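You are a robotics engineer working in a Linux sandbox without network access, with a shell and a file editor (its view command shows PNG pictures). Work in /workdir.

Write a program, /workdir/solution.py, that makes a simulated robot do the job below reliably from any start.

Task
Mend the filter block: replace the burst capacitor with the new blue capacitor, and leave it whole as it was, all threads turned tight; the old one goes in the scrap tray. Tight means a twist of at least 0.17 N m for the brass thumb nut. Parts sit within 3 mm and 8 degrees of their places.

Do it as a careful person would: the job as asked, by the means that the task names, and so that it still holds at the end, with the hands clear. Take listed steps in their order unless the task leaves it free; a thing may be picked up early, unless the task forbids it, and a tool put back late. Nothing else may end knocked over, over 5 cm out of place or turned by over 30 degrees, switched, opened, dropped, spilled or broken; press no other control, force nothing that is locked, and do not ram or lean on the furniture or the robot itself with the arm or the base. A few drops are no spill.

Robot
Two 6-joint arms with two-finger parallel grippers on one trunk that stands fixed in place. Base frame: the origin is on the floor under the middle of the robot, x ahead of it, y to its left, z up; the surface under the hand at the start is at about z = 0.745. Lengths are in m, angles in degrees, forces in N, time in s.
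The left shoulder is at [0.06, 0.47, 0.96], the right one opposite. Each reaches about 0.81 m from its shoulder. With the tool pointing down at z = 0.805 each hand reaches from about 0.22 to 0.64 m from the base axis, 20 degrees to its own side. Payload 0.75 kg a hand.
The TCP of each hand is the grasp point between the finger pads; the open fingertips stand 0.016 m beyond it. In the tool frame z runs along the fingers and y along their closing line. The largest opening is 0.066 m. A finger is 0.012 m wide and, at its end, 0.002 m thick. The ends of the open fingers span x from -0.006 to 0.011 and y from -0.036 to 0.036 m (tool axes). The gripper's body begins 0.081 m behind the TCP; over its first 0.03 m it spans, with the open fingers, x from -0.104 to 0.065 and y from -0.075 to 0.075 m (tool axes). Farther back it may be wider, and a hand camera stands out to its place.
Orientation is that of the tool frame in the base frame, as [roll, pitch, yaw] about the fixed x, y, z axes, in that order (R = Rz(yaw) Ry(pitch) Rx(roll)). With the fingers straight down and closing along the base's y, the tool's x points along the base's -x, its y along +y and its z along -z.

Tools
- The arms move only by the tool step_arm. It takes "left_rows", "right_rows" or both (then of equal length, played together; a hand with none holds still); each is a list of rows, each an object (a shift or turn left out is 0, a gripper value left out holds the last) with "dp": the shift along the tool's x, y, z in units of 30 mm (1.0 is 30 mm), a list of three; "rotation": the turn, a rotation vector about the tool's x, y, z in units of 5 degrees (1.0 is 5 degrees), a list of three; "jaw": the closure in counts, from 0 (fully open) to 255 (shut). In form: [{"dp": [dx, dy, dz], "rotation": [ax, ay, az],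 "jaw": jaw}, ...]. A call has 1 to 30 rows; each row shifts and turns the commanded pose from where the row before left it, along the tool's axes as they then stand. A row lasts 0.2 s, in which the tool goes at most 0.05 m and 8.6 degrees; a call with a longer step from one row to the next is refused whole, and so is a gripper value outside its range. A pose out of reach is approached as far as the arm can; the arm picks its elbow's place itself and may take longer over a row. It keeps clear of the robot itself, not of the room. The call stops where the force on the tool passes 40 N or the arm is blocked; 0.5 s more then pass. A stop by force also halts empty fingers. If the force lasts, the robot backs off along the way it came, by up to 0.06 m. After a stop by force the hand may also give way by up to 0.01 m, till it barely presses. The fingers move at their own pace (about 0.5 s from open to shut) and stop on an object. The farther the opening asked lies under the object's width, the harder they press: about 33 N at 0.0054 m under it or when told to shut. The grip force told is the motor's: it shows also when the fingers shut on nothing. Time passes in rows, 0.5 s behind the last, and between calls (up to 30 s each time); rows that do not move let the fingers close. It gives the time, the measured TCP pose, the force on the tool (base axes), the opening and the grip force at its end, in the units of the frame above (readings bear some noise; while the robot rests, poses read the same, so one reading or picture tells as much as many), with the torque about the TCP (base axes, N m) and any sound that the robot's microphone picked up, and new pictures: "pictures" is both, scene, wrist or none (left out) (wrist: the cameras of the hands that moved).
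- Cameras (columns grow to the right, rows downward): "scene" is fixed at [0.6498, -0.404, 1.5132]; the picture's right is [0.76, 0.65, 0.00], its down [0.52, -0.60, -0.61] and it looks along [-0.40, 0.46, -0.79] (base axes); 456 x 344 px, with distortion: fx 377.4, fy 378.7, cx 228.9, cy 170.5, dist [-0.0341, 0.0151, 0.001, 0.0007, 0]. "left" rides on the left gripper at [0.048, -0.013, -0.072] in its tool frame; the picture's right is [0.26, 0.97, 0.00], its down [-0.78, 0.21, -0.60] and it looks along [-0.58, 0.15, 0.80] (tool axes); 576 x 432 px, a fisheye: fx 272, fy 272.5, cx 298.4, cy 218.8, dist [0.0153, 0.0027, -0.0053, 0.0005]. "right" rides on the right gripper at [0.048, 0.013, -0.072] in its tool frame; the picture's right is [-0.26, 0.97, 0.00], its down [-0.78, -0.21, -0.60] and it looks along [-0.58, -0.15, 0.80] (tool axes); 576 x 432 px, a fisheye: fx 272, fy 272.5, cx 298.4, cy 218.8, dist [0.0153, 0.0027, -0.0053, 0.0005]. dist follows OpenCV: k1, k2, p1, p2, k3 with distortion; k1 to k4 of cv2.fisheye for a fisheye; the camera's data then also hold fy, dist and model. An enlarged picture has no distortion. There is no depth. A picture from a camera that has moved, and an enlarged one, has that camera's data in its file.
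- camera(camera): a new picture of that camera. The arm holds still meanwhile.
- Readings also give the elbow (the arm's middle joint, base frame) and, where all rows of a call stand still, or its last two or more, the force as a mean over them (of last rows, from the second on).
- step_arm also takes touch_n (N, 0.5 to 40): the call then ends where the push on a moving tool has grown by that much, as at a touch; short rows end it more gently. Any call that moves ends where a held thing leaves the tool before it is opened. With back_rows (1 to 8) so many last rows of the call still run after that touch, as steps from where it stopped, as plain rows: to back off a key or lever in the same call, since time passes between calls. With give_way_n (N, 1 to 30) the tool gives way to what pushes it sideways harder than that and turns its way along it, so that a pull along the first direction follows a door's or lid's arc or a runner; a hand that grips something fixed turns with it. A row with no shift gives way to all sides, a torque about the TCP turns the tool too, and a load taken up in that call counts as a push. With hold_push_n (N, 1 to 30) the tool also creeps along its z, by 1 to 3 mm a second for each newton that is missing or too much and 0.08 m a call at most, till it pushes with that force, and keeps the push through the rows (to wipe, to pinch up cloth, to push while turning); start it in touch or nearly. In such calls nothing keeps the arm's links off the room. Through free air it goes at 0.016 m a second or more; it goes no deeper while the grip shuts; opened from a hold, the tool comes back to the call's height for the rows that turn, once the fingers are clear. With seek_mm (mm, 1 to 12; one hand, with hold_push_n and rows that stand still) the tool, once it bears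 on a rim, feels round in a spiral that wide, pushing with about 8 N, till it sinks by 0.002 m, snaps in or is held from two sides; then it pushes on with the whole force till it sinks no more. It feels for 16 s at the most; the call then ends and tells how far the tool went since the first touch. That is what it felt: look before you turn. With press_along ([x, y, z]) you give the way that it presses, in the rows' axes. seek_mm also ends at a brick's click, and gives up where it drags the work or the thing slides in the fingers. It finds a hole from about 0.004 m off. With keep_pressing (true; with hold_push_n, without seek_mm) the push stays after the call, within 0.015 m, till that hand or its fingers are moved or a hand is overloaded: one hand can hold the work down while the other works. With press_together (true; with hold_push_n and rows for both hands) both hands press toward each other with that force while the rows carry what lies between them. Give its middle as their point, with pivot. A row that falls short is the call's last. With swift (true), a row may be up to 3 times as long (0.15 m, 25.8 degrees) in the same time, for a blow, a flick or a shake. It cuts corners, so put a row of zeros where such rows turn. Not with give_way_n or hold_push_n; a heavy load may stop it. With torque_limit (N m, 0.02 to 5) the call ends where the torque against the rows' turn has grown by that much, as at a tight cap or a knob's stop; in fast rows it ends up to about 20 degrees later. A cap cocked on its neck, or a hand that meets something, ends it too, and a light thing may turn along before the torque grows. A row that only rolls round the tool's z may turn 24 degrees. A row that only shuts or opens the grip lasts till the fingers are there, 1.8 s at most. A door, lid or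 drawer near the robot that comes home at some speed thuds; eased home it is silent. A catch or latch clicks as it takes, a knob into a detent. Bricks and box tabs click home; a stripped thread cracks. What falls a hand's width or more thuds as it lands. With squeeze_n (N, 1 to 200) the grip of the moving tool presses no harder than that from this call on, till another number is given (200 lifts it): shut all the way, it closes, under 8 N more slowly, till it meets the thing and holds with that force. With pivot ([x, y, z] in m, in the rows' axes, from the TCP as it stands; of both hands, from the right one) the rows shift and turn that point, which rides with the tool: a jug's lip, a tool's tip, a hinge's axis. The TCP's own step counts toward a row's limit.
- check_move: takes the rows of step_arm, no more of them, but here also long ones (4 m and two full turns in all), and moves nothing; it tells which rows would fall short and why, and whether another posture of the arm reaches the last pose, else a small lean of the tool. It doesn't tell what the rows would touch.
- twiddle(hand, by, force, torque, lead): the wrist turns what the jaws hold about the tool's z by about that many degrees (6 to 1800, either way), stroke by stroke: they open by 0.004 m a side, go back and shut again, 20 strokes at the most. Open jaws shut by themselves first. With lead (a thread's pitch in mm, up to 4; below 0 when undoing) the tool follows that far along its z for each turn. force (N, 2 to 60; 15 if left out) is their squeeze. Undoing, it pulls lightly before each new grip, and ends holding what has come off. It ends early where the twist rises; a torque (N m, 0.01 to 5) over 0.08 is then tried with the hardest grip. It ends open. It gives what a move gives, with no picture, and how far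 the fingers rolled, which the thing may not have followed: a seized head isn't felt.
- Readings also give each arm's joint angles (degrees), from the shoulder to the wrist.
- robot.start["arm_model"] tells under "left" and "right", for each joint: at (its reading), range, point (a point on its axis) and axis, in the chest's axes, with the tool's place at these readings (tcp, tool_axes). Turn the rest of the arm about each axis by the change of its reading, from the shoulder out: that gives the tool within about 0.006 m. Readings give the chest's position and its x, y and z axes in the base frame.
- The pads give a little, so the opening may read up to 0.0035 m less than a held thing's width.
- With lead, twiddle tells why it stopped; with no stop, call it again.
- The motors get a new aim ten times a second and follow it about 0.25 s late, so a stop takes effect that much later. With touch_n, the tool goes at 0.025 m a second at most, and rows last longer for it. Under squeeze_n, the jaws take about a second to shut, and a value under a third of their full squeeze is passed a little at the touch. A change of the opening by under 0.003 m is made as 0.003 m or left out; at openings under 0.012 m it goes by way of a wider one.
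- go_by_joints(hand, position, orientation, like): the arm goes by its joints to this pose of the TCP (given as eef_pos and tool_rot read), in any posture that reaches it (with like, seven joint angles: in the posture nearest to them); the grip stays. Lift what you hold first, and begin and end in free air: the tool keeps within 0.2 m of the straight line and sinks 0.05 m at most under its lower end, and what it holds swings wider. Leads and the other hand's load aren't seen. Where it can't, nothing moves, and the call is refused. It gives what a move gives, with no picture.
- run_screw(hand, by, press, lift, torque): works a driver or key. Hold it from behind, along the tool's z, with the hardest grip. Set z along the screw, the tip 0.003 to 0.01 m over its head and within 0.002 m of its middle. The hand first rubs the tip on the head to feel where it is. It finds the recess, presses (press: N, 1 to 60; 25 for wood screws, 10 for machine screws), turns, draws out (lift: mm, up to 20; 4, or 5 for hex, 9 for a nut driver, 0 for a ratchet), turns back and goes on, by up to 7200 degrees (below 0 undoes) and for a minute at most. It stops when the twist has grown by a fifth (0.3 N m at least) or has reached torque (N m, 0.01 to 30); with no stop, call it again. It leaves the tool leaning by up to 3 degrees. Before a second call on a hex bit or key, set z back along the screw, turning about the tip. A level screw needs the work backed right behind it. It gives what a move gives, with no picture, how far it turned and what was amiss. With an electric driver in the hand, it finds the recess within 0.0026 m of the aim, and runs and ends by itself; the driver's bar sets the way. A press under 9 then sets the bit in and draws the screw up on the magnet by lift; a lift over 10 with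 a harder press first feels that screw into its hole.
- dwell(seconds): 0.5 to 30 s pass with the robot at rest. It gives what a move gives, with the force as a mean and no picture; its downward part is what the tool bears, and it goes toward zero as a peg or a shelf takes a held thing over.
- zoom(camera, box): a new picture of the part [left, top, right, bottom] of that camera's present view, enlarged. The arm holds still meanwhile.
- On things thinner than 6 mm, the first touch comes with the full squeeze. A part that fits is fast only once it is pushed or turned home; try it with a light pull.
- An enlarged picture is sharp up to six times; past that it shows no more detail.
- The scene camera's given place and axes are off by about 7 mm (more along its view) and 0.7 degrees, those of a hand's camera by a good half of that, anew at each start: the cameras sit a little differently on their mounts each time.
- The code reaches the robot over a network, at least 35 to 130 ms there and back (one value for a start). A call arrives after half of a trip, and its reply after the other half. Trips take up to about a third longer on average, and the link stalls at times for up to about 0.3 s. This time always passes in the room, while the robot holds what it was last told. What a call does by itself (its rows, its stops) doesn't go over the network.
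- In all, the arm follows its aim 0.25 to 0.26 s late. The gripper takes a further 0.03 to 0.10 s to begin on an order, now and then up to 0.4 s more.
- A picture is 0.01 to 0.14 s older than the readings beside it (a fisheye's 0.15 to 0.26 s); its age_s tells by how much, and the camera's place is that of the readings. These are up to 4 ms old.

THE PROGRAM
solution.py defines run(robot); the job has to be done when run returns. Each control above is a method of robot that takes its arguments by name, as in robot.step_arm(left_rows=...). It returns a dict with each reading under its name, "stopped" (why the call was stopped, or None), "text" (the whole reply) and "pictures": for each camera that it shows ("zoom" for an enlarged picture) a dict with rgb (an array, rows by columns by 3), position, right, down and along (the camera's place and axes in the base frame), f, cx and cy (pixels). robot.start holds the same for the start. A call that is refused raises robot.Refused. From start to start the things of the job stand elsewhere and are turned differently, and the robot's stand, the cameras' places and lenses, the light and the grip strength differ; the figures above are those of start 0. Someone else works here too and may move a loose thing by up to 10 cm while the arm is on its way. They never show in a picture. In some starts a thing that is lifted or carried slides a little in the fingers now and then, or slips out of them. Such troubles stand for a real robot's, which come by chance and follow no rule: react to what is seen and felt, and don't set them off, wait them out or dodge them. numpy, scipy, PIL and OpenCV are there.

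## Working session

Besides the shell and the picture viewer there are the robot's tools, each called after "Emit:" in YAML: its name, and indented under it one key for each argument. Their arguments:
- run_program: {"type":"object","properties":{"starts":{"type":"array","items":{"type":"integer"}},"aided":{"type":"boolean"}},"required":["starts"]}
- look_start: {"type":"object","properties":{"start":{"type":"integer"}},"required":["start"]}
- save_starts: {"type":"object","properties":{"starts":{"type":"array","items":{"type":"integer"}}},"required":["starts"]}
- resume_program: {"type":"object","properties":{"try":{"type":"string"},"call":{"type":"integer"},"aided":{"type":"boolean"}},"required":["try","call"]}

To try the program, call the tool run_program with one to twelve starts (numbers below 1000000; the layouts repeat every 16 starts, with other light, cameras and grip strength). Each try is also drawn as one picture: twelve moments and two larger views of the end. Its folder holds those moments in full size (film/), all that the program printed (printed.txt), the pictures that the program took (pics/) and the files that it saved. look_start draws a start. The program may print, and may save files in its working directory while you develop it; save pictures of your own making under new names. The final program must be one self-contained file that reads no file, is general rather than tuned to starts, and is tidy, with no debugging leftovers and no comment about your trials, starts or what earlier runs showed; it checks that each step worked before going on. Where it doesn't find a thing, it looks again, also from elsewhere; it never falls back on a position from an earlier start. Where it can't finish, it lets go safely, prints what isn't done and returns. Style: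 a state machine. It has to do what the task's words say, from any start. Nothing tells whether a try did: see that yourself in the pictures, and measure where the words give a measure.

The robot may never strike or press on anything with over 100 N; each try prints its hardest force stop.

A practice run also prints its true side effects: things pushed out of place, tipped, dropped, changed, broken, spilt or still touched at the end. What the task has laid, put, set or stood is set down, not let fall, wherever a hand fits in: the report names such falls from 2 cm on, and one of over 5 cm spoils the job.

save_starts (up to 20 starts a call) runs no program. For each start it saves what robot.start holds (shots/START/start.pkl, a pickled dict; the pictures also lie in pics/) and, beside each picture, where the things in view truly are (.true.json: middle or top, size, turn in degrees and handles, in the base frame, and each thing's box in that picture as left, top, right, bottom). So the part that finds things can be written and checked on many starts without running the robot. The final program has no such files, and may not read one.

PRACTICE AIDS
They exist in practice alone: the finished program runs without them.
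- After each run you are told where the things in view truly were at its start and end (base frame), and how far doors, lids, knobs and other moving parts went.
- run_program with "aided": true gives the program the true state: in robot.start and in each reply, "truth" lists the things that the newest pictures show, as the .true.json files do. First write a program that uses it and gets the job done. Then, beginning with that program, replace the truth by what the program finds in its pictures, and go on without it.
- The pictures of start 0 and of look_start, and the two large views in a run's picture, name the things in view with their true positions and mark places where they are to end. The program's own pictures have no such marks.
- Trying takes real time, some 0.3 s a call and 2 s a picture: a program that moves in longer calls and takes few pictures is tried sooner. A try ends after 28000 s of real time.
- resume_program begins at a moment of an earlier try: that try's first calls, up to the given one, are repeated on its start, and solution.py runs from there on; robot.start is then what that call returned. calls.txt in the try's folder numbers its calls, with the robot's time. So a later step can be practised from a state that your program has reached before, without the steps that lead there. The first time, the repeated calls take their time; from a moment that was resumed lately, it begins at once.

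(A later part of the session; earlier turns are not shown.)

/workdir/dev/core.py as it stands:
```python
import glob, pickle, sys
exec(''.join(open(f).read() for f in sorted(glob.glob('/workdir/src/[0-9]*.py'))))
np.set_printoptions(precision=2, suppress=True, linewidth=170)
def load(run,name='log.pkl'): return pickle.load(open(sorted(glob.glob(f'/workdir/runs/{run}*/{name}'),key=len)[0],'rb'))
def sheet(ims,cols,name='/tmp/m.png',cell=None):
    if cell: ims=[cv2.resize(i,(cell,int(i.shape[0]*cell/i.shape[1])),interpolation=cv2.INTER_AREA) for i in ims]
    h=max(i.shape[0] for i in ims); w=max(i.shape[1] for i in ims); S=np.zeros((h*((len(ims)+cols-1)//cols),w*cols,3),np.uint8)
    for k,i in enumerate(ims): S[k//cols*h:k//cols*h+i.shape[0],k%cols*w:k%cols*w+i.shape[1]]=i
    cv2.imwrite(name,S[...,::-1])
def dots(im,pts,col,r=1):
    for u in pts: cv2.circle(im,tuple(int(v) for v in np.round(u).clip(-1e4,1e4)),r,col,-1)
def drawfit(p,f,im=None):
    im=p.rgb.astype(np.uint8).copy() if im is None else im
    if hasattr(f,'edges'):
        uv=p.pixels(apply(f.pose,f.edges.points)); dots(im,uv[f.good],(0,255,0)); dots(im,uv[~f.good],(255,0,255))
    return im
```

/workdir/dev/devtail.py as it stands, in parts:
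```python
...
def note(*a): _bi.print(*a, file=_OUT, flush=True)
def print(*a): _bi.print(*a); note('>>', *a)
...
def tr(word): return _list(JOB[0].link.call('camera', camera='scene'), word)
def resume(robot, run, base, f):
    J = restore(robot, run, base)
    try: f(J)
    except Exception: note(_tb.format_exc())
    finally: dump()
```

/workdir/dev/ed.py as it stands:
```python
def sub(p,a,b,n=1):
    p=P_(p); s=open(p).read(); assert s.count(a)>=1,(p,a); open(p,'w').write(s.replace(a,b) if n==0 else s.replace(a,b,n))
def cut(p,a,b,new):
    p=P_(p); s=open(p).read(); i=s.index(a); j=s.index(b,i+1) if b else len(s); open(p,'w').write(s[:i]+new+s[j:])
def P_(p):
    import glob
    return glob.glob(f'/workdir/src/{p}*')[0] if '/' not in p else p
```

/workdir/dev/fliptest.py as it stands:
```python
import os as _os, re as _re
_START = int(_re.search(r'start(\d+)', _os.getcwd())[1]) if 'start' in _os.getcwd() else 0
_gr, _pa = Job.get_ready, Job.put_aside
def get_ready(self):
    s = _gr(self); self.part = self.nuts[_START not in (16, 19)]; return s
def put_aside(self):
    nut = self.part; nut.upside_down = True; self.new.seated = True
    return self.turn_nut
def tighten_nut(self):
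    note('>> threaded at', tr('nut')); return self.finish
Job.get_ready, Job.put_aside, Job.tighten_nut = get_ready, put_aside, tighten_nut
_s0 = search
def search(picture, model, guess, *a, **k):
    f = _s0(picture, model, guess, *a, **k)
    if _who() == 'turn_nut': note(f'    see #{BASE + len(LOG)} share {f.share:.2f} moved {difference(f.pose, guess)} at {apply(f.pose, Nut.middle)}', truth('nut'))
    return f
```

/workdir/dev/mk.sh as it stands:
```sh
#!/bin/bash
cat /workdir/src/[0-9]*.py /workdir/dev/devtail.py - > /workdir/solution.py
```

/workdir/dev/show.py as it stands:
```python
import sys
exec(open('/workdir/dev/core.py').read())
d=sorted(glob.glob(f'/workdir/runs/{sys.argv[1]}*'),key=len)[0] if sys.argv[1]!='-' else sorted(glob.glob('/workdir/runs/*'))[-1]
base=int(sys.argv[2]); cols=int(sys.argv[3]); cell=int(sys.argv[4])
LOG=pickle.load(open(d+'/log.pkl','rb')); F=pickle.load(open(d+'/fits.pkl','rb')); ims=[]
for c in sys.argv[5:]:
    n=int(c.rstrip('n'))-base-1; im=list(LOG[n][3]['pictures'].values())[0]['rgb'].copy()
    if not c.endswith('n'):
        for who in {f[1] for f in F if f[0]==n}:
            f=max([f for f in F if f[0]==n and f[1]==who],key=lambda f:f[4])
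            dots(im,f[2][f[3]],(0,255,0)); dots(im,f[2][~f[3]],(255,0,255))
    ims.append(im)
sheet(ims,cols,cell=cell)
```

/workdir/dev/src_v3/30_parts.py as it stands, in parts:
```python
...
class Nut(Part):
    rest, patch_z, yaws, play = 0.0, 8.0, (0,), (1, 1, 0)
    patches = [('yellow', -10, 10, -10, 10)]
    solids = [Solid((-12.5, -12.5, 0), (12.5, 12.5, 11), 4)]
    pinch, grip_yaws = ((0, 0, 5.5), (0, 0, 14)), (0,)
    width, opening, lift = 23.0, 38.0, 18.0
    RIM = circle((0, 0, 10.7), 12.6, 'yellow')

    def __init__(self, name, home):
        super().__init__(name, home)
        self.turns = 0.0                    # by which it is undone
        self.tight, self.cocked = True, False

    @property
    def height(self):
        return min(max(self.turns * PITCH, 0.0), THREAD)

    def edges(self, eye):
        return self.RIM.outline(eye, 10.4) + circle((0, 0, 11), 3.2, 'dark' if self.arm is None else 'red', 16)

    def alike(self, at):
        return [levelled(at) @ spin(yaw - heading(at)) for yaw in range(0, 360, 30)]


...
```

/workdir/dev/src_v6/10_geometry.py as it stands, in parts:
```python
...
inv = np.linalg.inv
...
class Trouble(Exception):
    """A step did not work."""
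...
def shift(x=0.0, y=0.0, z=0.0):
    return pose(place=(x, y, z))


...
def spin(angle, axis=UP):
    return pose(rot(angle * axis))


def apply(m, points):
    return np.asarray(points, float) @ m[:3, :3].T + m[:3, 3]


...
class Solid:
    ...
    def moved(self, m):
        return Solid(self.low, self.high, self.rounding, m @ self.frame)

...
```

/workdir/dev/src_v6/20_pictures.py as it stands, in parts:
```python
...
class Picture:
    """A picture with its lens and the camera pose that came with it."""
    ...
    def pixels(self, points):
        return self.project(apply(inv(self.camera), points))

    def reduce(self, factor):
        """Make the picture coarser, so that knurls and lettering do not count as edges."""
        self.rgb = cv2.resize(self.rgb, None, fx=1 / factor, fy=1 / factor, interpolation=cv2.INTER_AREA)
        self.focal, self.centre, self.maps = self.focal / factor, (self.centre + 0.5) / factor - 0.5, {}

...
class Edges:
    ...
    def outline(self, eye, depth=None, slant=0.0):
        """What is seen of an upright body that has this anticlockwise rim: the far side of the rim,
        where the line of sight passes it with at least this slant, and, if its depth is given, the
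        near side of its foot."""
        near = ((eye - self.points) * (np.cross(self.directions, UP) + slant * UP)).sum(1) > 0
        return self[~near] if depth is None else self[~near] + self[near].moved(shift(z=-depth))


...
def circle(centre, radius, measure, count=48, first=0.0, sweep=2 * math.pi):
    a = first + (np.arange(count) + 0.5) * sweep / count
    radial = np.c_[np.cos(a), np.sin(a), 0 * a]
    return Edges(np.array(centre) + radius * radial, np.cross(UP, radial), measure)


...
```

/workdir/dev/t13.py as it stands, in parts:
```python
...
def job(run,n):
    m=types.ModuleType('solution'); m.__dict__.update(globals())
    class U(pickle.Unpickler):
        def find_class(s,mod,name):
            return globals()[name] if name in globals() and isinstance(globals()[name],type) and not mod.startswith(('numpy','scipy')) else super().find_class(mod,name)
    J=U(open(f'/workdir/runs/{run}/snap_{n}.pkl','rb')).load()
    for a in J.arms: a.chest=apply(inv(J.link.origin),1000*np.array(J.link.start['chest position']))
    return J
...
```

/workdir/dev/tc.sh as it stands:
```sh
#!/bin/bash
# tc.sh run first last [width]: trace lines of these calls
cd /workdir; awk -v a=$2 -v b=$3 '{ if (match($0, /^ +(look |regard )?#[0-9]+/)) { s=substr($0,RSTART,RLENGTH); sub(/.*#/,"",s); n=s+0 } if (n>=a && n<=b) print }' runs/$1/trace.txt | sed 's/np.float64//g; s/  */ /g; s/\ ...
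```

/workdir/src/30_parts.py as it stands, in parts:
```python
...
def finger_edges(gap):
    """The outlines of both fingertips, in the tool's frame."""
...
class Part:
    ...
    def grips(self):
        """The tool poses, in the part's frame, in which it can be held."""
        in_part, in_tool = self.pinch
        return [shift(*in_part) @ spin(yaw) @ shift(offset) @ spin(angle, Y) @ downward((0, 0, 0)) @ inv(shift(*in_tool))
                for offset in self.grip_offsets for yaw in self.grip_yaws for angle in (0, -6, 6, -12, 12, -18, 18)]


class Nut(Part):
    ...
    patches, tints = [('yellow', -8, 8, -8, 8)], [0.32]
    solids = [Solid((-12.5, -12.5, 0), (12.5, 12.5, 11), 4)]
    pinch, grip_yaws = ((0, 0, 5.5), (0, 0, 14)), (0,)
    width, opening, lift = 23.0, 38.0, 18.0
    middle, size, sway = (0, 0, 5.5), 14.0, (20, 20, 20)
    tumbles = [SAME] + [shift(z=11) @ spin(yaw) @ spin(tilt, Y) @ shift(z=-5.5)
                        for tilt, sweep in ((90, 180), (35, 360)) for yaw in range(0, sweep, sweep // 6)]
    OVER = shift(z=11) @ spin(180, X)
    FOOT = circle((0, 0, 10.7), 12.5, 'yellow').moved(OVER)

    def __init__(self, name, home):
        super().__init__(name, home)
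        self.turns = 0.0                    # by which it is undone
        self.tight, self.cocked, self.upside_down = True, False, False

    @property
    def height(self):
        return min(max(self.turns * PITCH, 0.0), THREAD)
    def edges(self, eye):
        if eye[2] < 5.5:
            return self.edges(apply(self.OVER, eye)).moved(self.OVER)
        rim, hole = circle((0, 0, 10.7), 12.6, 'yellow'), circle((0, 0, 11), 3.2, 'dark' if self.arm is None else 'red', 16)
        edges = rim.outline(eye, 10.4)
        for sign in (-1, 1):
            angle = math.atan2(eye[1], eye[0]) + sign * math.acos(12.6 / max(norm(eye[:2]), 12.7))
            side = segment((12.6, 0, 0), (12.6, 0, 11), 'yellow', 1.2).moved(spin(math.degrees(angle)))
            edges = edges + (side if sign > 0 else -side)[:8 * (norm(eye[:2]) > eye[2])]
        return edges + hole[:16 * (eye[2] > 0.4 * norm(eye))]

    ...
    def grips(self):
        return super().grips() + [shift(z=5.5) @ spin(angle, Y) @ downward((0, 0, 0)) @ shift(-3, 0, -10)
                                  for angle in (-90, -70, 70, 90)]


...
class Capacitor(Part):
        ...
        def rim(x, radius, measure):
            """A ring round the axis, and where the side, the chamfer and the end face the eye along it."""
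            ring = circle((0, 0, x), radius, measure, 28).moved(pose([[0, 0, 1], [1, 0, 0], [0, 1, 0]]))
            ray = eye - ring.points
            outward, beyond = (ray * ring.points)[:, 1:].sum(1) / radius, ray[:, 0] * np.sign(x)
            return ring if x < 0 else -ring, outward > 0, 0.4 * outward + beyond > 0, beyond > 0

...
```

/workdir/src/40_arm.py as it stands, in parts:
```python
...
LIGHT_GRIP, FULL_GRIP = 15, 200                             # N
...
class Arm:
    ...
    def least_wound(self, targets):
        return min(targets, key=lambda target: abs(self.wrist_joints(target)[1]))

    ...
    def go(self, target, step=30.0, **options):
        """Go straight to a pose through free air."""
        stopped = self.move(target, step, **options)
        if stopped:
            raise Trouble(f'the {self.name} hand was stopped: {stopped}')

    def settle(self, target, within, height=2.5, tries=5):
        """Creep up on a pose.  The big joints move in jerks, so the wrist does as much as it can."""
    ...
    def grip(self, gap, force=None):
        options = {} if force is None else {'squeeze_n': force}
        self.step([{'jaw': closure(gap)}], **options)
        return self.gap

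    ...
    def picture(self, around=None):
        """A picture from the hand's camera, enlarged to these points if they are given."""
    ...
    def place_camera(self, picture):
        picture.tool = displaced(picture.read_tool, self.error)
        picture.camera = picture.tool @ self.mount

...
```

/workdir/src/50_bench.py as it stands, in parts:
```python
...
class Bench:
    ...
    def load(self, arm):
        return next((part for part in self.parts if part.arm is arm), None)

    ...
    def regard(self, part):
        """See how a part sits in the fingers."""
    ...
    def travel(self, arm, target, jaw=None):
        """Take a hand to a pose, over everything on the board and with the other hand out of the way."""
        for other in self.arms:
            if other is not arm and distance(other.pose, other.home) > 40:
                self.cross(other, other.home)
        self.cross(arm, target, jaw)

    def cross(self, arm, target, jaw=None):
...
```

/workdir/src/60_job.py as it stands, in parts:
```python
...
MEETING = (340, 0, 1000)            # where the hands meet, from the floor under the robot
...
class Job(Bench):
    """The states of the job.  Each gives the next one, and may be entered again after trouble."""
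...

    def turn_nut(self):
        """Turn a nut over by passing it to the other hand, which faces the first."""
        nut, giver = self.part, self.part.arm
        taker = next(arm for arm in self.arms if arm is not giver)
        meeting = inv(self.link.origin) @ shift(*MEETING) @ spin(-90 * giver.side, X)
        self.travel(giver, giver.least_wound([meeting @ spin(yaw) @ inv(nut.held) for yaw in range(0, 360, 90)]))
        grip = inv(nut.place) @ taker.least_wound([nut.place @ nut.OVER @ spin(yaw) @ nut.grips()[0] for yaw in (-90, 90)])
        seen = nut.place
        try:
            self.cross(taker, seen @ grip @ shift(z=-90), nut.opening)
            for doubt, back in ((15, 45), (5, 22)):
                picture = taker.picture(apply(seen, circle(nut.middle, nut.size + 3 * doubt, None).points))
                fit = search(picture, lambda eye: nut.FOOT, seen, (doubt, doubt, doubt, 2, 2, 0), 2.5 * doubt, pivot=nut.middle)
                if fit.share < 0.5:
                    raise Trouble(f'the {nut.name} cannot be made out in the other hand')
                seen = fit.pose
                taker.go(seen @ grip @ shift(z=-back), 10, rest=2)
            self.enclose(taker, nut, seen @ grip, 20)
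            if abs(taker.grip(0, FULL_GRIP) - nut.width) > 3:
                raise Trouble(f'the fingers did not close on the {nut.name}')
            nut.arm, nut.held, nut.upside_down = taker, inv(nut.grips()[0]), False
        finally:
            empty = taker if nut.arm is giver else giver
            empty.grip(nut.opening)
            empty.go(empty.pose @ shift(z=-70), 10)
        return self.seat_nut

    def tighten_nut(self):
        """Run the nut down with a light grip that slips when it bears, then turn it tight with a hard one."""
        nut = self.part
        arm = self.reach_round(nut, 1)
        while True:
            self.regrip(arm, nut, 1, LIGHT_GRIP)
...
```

View /tmp/a.png

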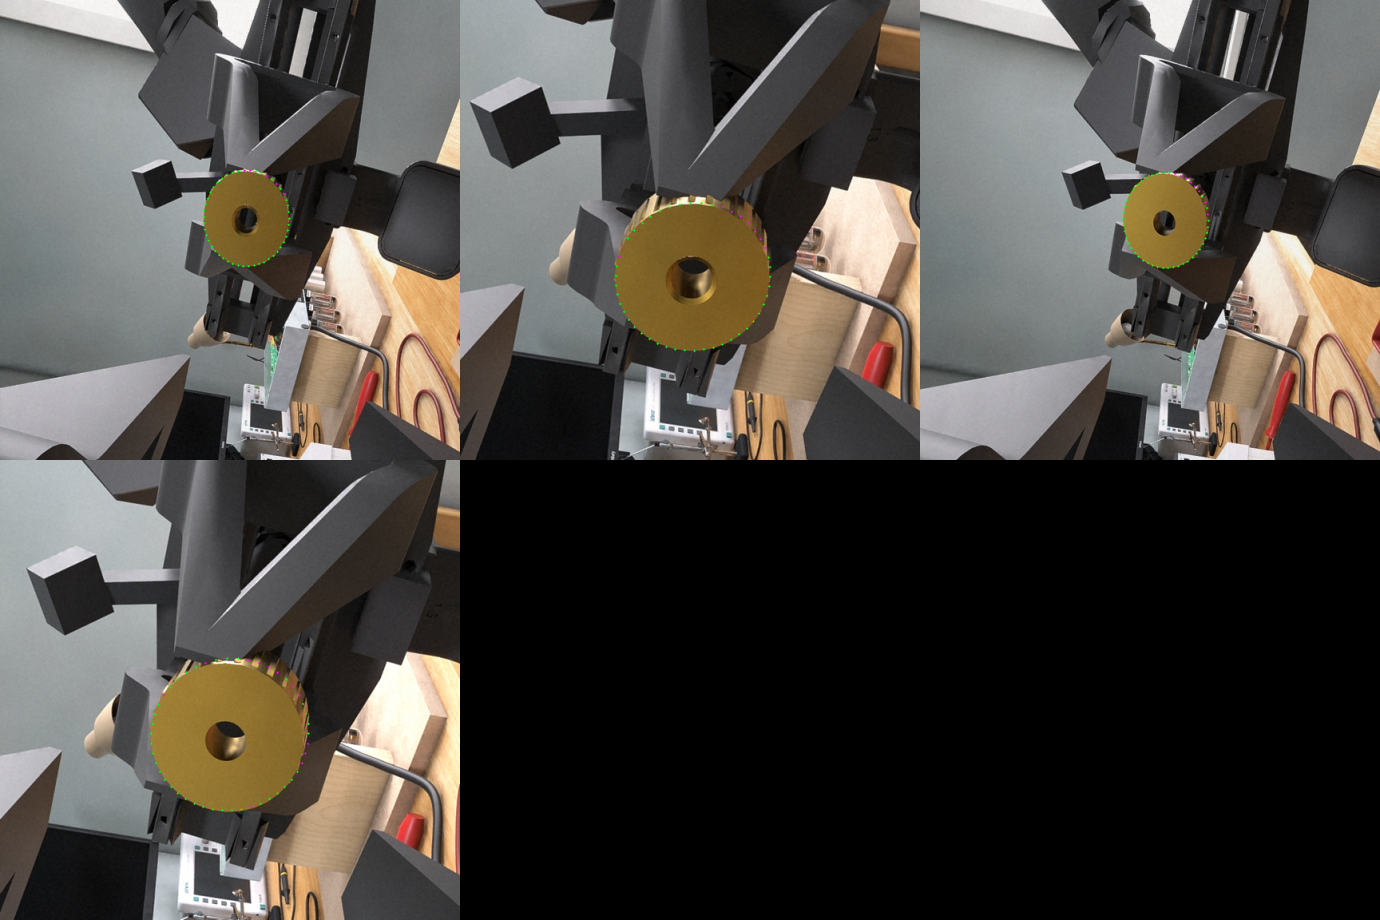

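```bash
cd /workdir; cat > /tmp/r.py <<'E'
def run(robot):
    def f(J):
        L=J.link
        def shots():
            for c in ('left','right'):
                a=J.arms[c=='right']; a.picture(apply(a.pose, circle((0,0,14),30,None).points))
            note(tr('nut'))
        shots()
        J.arms[1].grip(38)
        shots()
        J.arms[1].go(J.arms[1].pose @ shift(z=-6), 2)
        shots()
    resume(robot,'046_start28',96,f)
E
sed -i 's/resume(robot,.046_start28.,96,f)/resume(robot,"046_start28",96,f)/' /tmp/r.py
cat dev/fliptest.py /tmp/r.py | dev/mk.sh; grep -n "regard" runs/046_start28/trace.txt | sed -n 1,12p | cut -c1-200; python3 - <<'E'
import pickle
L=pickle.load(open('/workdir/runs/046_start28/log.pkl','rb'))
for i in (105,106,107): print(L[i][3]['text'][:1500]); print('--')
E
```

```text
70:    regard #66 right nut True share 0.49 of 5 held [-2.41  0.51 20.1 ] change [-2.41  0.51  0.6  -0.21 -0.23 -0.  ] place [-72.46  20.38 -34.34] <brass t [0, 64, 5] -90.0 0> <brass t [-73, 19, -29]
95:    regard #89 right nut True share 0.75 of 1 held [-2.62 -0.31 16.99] change [-1.64 -0.31 -1.11  0.07 -2.19  0.01] place [  0.6  -62.61  29.43] <brass t [0, 64, 5] -90.0 0> <brass t [0, -63, 35] -
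98:    regard #92 right nut True share 0.69 of 1 held [-2.8  -0.37 17.2 ] change [-0.18 -0.06  0.22  0.1  -1.34  0.01] place [ -0.48 -64.11  17.81] <brass t [0, 64, 5] -90.0 0> <brass t [-1, -65, 24] 
100:    regard #94 right nut True share 0.81 of 1 held [-2.83 -0.36 17.2 ] change [-0.03  0.02 -0.    0.11 -0.29  0.01] place [ -0.06 -63.71   1.6 ] <brass t [0, 64, 5] -90.0 0> <brass t [0, -65, 7] -
time: 195.5
left_eef_pos: [0.2987, 0.0221, 1.0036]
left_tool_rot: [-91.7, 2.2, -176.9]
left_ft_force: [-1.8, 3.8, 1.1]
left_mean force: [-1.77, 3.52, 1.89]
left_wrist_torque: [-0.04, 0.19, -0.04]
left_finger_gap: 0.0222
left_grasp_force: 33.4
left_joint angles: [47.5, 15.5, 0.0, 122.7, 131.2, 57.6, -62.2]
left_elbow: [0.153, 0.3689, 1.233]
right_eef_pos: [0.3221, -0.0034, 1.0041]
right_tool_rot: [10.2, -81.8, -101.2]
right_ft_force: [0.4, -2.3, -0.8]
right_mean force: [-0.58, -2.1, -1.0]
right_wrist_torque: [-0.07, -0.2, 0.03]
right_finger_gap: 0.0222
right_grasp_force: 32.6
right_joint angles: [46.1, 25.1, 0.0, 115.1, 133.8, 69.1, 26.3]
right_elbow: [0.1859, -0.3399, 1.207]
left joints allow a turn about the tool's z of: [110.0, -230.0]
chest position: [0.0, -0.0001, 0.9602]
chest axes: [[1.0, 0.0, 0.0], [0.0, 1.0, 0.0], [0.0, 0.0, 1.0]]
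--
time: 196.4
left_eef_pos: [0.2958, 0.02, 1.0041]
left_tool_rot: [-91.8, 2.5, -177.4]
left_ft_force: [-2.2, 4.0, 3.2]
left_mean force: [-2.31, 3.97, 2.35]
left_wrist_torque: [0.6, 0.26, -0.15]
left_finger_gap: 0.0131
left_grasp_force: 33.0
left_joint angles: [47.9, 15.4, 0.0, 122.6, 131.0, 57.4, -62.2]
left_elbow: [0.1518, 0.3681, 1.233]
right_eef_pos: [0.326, -0.0054, 1.0005]
right_tool_rot: [9.5, -82.3, -100.9]
right_ft_force: [1.3, -3.4, -1.8]
right_mean force: [0.24, -3.12, -1.47]
right_wrist_torque: [-0.63, -0.28, 0.13]
right_finger_gap: 0.0382
right_grasp_force: 0.0
right_joint angles: [45.6, 25.4, 0.0, 115.1, 133.6, 69.0, 26.4]
right_elbow: [0.1879, -0.3399, 1.2059]
right joints allow a turn about the tool's z of: [140.0, -200.0]
chest position: [0.0, -0.0001, 0.9602]
chest axes: [[1.0, 0.0, 0.0], [0.0, 1.0, 0.0], [0.0, 0.0, 1.0]]
heard: thud
--
time: 198.3
left_eef_pos: [0.2568, -0.0058, 1.0093]
left_tool_rot: [-91.0, 3.4, 177.3]
left_ft_force: [0.0, -1.0, 0.4]
left_wrist_torque: [0.1, 0.09, -0.19]
left_finger_gap: 0.0131
left_grasp_force: 33.0
left_joint angles: [53.3, 16.0, 0.0, 121.0, 131.1, 57.3, -62.5]
left_elbow: [0.1439, 0.3579, 1.232]
right_eef_pos: [0.2866, -0.0289, 1.0056]
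right_tool_rot: [12.4, -81.7, -98.8]
right_ft_force: [-1.0, -2.3, 1.2]
right_wrist_torque: [-0.02, -0.13, 0.2]
right_finger_gap: 0.0382
right_grasp_force: 0.1
right_joint angles: [45.5, 21.1, 0.0, 122.5, 129.8, 73.9, 25.6]
right_elbow: [0.175, -0.3531, 1.219]
right joints allow a turn about the tool's z of: [150.0, -200.0]
chest position: [0.0, -0.0001, 0.9602]
chest axes: [[1.0, 0.0, 0.0], [0.0, 1.0, 0.0], [0.0, 0.0, 1.0]]
heard: thud
stops so far: 1, the hardest at 45 N
stopped in row 7 (right hand): the force on the tool passed its limit at 45 N (the readings are from after the stop) (hand on the other arm); the commanded pose is now the measured one
--
```

Emit:
resume_program:
  try: "046_start28"
  call: 106
  aided: true

```text
start 28: the program ran to its end; ended at 198 s after 11 calls; force stops 0; side effects: none; picture: runs/047_start28/film.png
truly, at the start (base frame, m): grey filter cover middle [0.375, -0.02, 0.8], turned -90.0 degrees; blue capacitor middle [0.339, 0.173, 0.768], turned 1.0 degrees; brass thumb nut middle [0.375, 0.044, 0.823], turned -90.0 degrees; brass thumb nut middle [0.375, -0.084, 0.823], turned -90.0 degrees; scrap tray top [0.398, -0.245, 0.761], turned -90.0 degrees; filter block middle [0.403, -0.02, 0.793], turned -90.0 degrees; filter board middle [0.388, -0.02, 0.761], turned -90.0 degrees; scrap tray middle [0.398, -0.245, 0.769], turned -90.0 degrees; spare preamp valve middle [0.585, 0.195, 0.798], turned -90.0 degrees; valve rack middle [0.565, 0.25, 0.756], turned -90.0 degrees; spare rectifier valve middle [0.58, 0.31, 0.815], turned -90.0 degrees; speaker plug middle [0.528, -0.22, 0.752], turned -177.0 degrees; dummy load middle [0.607, -0.14, 0.781], turned -90.0 degrees; spare power valve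 middle [0.58, 0.37, 0.817], turned -90.0 degrees; test button middle [0.717, 0.155, 0.822], slid to -0.0 (shut 0.0, open 0.002); bench outlet switch middle [0.709, 0.05, 0.784], turned to -12.0 degrees (shut -12.0, open 12.0)
truly, at the end (base frame, m): grey filter cover middle [0.375, -0.02, 0.8], turned -90.0 degrees; blue capacitor middle [0.339, 0.173, 0.768], turned 1.0 degrees; brass thumb nut middle [0.375, 0.044, 0.823], turned -90.0 degrees; brass thumb nut middle [0.173, -0.116, 0.051], turned 43.0 degrees; scrap tray top [0.398, -0.245, 0.761], turned -90.0 degrees; filter block middle [0.403, -0.02, 0.793], turned -90.0 degrees; filter board middle [0.388, -0.02, 0.761], turned -90.0 degrees; scrap tray middle [0.398, -0.245, 0.769], turned -90.0 degrees; dummy load middle [0.607, -0.14, 0.781], turned -90.0 degrees; spare preamp valve middle [0.585, 0.195, 0.798], turned -90.0 degrees; speaker plug middle [0.528, -0.22, 0.752], turned -177.0 degrees; valve rack middle [0.565, 0.25, 0.756], turned -90.0 degrees; amplifier plug middle [0.705, -0.028, 0.793], turned -90.0 degrees; spare rectifier valve middle [0.58, 0.31, 0.815], turned -90.0 degrees
truly, parts that move: test button slides from 0 (shut) to 2 (open) mm: -0 at the start, -0 to -0 on the way, -0 at the end; bench outlet switch turns from -12 (shut) to 12 (open) degrees: -12 at the start, -12 to -12 on the way, -12 at the end; valve type knob turns from -50 (shut) to 100 (open) degrees: -0 at the start, -0 to -0 on the way, -0 at the end
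```

```bash
cd /workdir; python3 dev/show.py 047_start28 96 2 600 97n 98n 101n 102n; cat runs/047_start28/trace.txt | cut -c1-200
```

```text
<brass t [0, 64, 5] -90.0 0> <brass t [-56, 31, 192] 179.0 80>
  #100 t=197 r grip/ n=1  p=[-44.9   6.  180.3] tilt=[-0.1 57.2] j=26 sp=374 F=[1.3, -2.6, -1.4] tw=0.28 gap=38.2  thud, thud
<brass t [0, 64, 5] -90.0 0> <brass t [-185, -55, -741] -135.0 151>
  #104 t=198 r play/ n=4  p=[-48.3   4.1 178.2] tilt=[-0.5 57.2] j=26 sp=371 F=[2.9, 6.0, -1.1] tw=0.10 gap=38.2  thud
<brass t [0, 64, 5] -90.0 0> <brass t [-202, -96, -767] 43.0 0>
```

View /tmp/m.png

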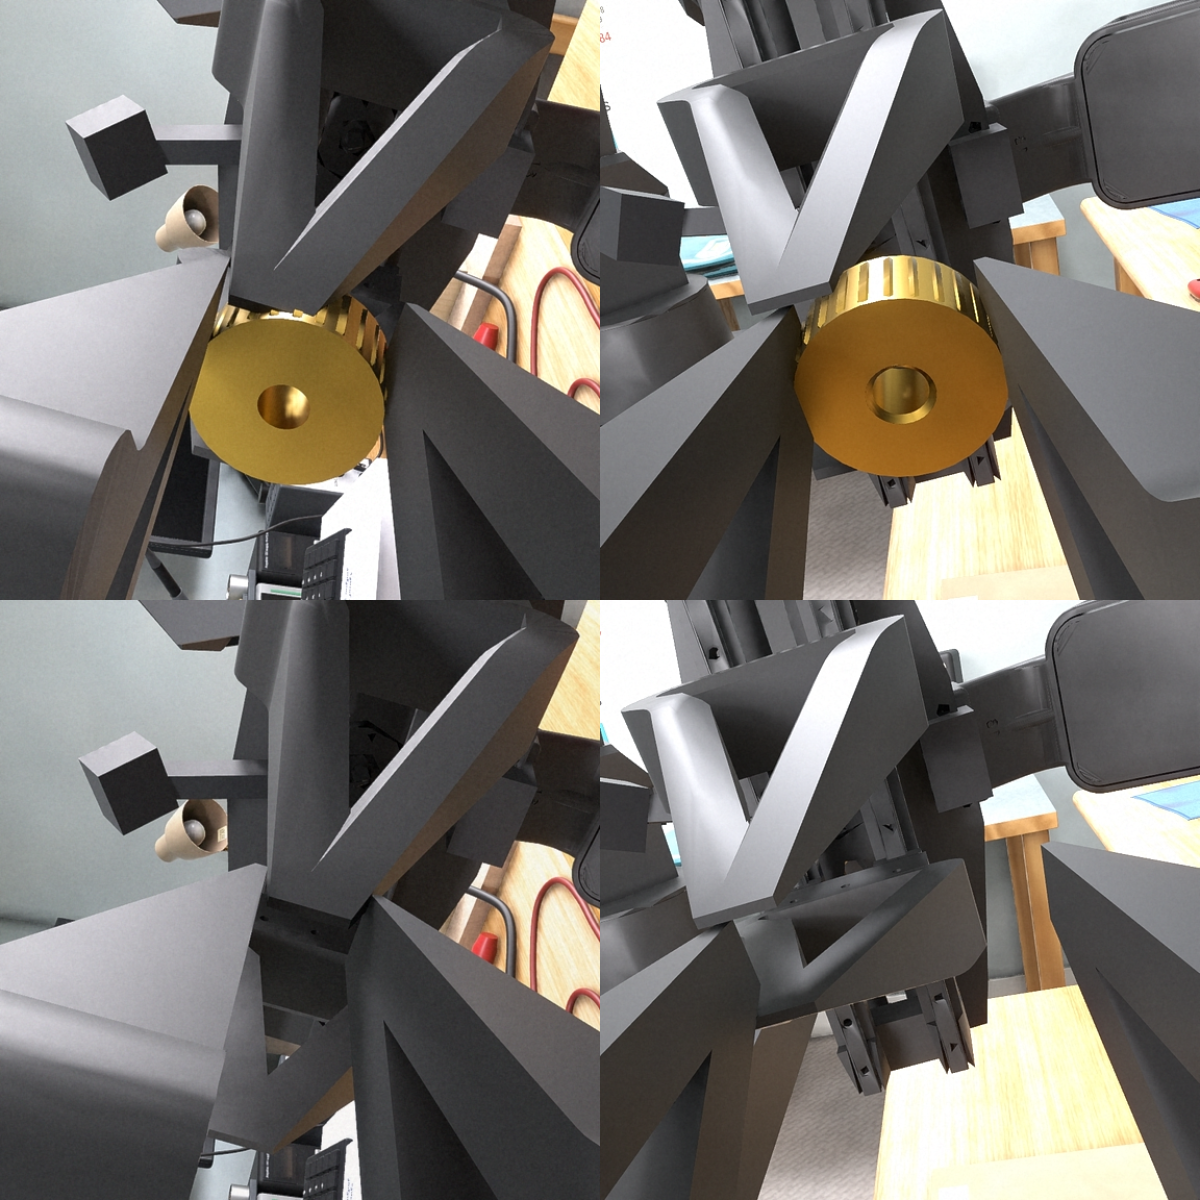

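```bash
cd /workdir; cat > dev/t47.py <<'E'
exec(open('/workdir/dev/t13.py').read().split("if __name__")[0])
J=job('046_start28',96); nut=J.part
L1=pickle.load(open('/workdir/runs/046_start28/log.pkl','rb')); L2=pickle.load(open('/workdir/runs/047_start28/log.pkl','rb'))
ims=[]
def pic(arm,rep):
    data=list(rep['pictures'].values())[0]
    p=Picture(data,J.link.origin); p.read_tool=p.camera@inv(arm.told_mount); p.arm,p.gap=arm,22; arm.place_camera(p); return p
for name,arm,rep,z in (('102',J.arms[0],L1[101][3],60),('97',J.arms[0],L2[0][3],14),('98',J.arms[1],L2[1][3],12)):
    p=pic(arm,rep); p.reduce(3)
    face=circle((0,0,0),12.5,'yellow').moved(spin(180,X))
    f=search(p,lambda e:face,p.tool@shift(z=z-5),(10,10,10,6,6,0),15,enough=.9,past_fingers=False)
    m=inv(p.tool)@f.pose; print(name,round(f.share,2),'face at',m[:3,3],'axis',m[:3,2],'mount',arm.mount[:3,3],arm.told_mount[:3,3])
    im=drawfit(p,f); dots(im,p.pixels(apply(p.tool,finger_edges(22 if name!='102' else 38.4).points)),(255,0,0),1); ims.append(im)
sheet(ims,3,cell=460)
print(nut.held[:3,3],nut.held[:3,2])
E
python3 dev/t47.py
```

```text
102 0.62 face at [ 0.96  5.76 55.49] axis [0.   0.07 1.  ] mount [ 48.7  -17.14 -76.47] [ 47.76 -12.59 -72.09]
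97 0.57 face at [-4.59  0.38  9.17] axis [-0.    0.04  1.  ] mount [ 48.7  -17.14 -76.47] [ 47.76 -12.59 -72.09]
98 0.86 face at [-1.17 -0.36  6.77] axis [-0.01  0.01  1.  ] mount [ 47.59  10.27 -66.49] [ 48.32  12.66 -72.66]
[-2.83 -0.36 17.2 ] [ 0.07  0.01 -1.  ]
```

View /tmp/m.png

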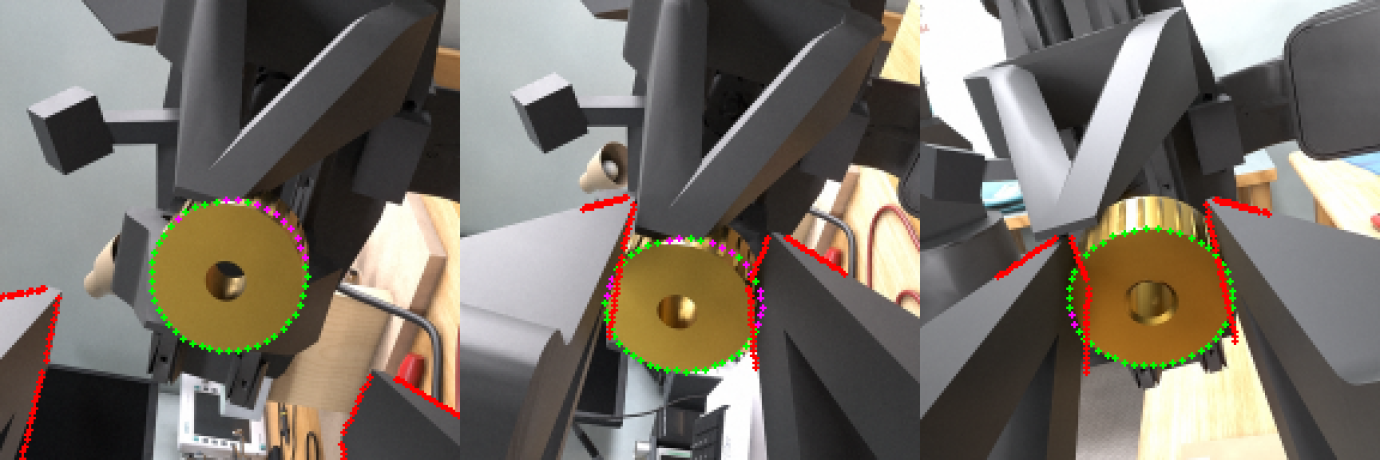

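```bash
cd /workdir; python3 - <<'E'
exec(open('/workdir/dev/ed.py').read())
sub('30',"    FOOT = circle((0, 0, 10.7), 12.5, 'yellow').moved(OVER)\n","    RIM = circle((0, 0, 10.7), 12.6, 'yellow')\n")
sub('30',"""        rim, hole = circle((0, 0, 10.7), 12.6, 'yellow'), circle((0, 0, 11), 3.2, 'dark' if self.arm is None else 'red', 16)
        edges = rim.outline(eye, 10.4)
""","""        edges, hole = self.RIM.outline(eye, 10.4), circle((0, 0, 11), 3.2, 'dark' if self.arm is None else 'red', 16)
""")
cut('60',"    def turn_nut(self):","    def tighten_nut",'''    def turn_nut(self):
        """Turn a nut over by passing it to the other hand, which faces the first."""
        nut, giver = self.part, self.part.arm
        taker = next(arm for arm in self.arms if arm is not giver)
        meeting = inv(self.link.origin) @ shift(*MEETING) @ spin(-90 * giver.side, X)
        self.travel(giver, giver.least_wound([meeting @ spin(yaw) @ inv(nut.held) for yaw in range(0, 360, 90)]))
        grip = nut.grips()[0] @ shift(-2)
        seen = taker.least_wound([nut.place @ nut.OVER @ spin(yaw) @ grip for yaw in (-90, 90)]) @ inv(grip)
        try:
            self.cross(taker, seen @ grip @ shift(z=-90), nut.opening)
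            for doubt, back in ((24, 45), (5, 20), (3, 8), (2, 0)):
                seen = self.sight_face(taker, nut, seen, doubt)
                taker.settle(seen @ grip @ shift(z=-back), 1.2, 1.2, 4)
            if abs(taker.grip(0, FULL_GRIP) - nut.width) > 3:
                raise Trouble(f'the fingers did not close on the {nut.name}')
            nut.arm, nut.held, nut.upside_down = taker, inv(taker.pose) @ seen, False
        finally:
            empty = taker if nut.arm is giver else giver
            empty.grip(nut.opening)
            empty.go(empty.pose @ shift(z=-70), 10)
        return self.seat_nut

    def sight_face(self, arm, nut, near, doubt):
        """Where a hand sees the nut that the other one holds out to it."""
        picture = arm.picture(apply(near, circle(nut.middle, nut.size + 3 * doubt, None).points))
        fit = search(picture, lambda eye: nut.RIM.outline(eye, slant=-0.1), near, (doubt, doubt, doubt, 2, 2, 0),
                     2.5 * doubt, pivot=nut.middle)
        if fit.share < 0.5:
            raise Trouble(f'the {nut.name} cannot be made out in the other hand')
        return fit.pose

''')
E
sed -i "s/_who() == 'turn_nut'/_who() == 'sight_face'/" dev/fliptest.py; python3 - <<'E'
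s=open('/workdir/dev/fliptest.py').read()
s+='''_tn = Job.turn_nut
def turn_nut(self):
    r = _tn(self); self.regard(self.part); return r
Job.turn_nut = turn_nut
'''
open('/workdir/dev/fliptest.py','w').write(s)
E
dev/mk.sh < dev/fliptest.py; dev/tc.sh 046_start16 86 100 200
```

```text
 #86 l line_up n=3 p=[1.6 61.3 38.4] tilt=[-0.7 2. ] j=-11 sp=507 F=[-1.2, 1.8, 0.2] tw=-0.04 gap=23.4 
 look #87 share 0.96 of 1 spread 0.52 err [7.09 1.8 0.86 -0.58 2.72 3.53]
 regard #88 left nut True share 0.72 of 1 held [1.61 0.26 19.5 ] place [0.33 63.96 18.84] <brass t [0, 63, 24] 65.0 178> <brass t [0, -64, 5] -90.0 0>
 #89 l insert n=20 touch=4 p=[1.6 60.5 32. ] tilt=[-0.2 1.7] j=-10 sp=506 F=[0.7, 0.5, 1.6] tw=-0.02 gap=23.4 STOP 9 
 #90 l press/insert n=10 hold_=5 p=[2.7 59.2 31.9] tilt=[0.1 1.3] j=-10 sp=506 F=[-0.7, -0.7, 5.5] tw=0.01 gap=23.4 
 #91 l insert n=8 touch=0.5 p=[1.8 60.4 32.4] tilt=[-0.2 1.7] j=-10 sp=506 F=[-3.0, 1.9, -1.5] tw=0.02 gap=23.4 STOP 1 
 #92 l press/insert n=2 hold_=5 seek_=3 p=[0.4 61.4 24.6] tilt=[0.9 0.6] j=-10 sp=498 F=[-0.1, 0.6, 2.0] tw=-0.01 gap=22.4 d from two sides; the commanded pose is now the measured one 
 #93 l insert n=8 touch=0.5 p=[0.4 61.4 24.6] tilt=[0.9 0.6] j=-10 sp=498 F=[-2.1, 0.1, 1.5] tw=0.00 gap=22.4 STOP 1 
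 regard #94 left nut False share 0.30 of 5 held [1.61 0.26 19.5 ] place [0.1 63.18 5.08] <brass t [0, 63, 10] 53.0 164> <brass t [0, -64, 5] -90.0 0>
 #95 l insert n=5 p=[-1.1 63.2 37.9] tilt=[0.7 1.1] j=-10 sp=500 F=[-0.3, 0.5, -1.5] tw=-0.02 gap=22.4 
 #96 l cross n=3 p=[1.2 61.3 47.4] tilt=[-1.9 2.7] j=-11 sp=515 F=[-2.4, 2.7, -0.2] tw=0.01 gap=22.4 
 look #97 share 0.96 of 1 spread 0.72 err [6.96 1.33 1.06 -0.68 2.68 3.38]
 regard #98 left nut False share 0.34 of 5 held [1.61 0.26 19.5 ] place [-0.17 63.29 28.18] <brass t [0, 63, 34] 52.0 161> <brass t [0, -64, 5] -90.0 0>
>> seat_nut: the left nut cannot be made out in the fingers
== recover at call 98
 #100 l cross n=6 p=[-22.8 155.4 54. ] tilt=[-2.7 1. ] j=12 sp=428 F=[2.9, -2.6, -1.5] tw=-0.01 gap=22.4 
```

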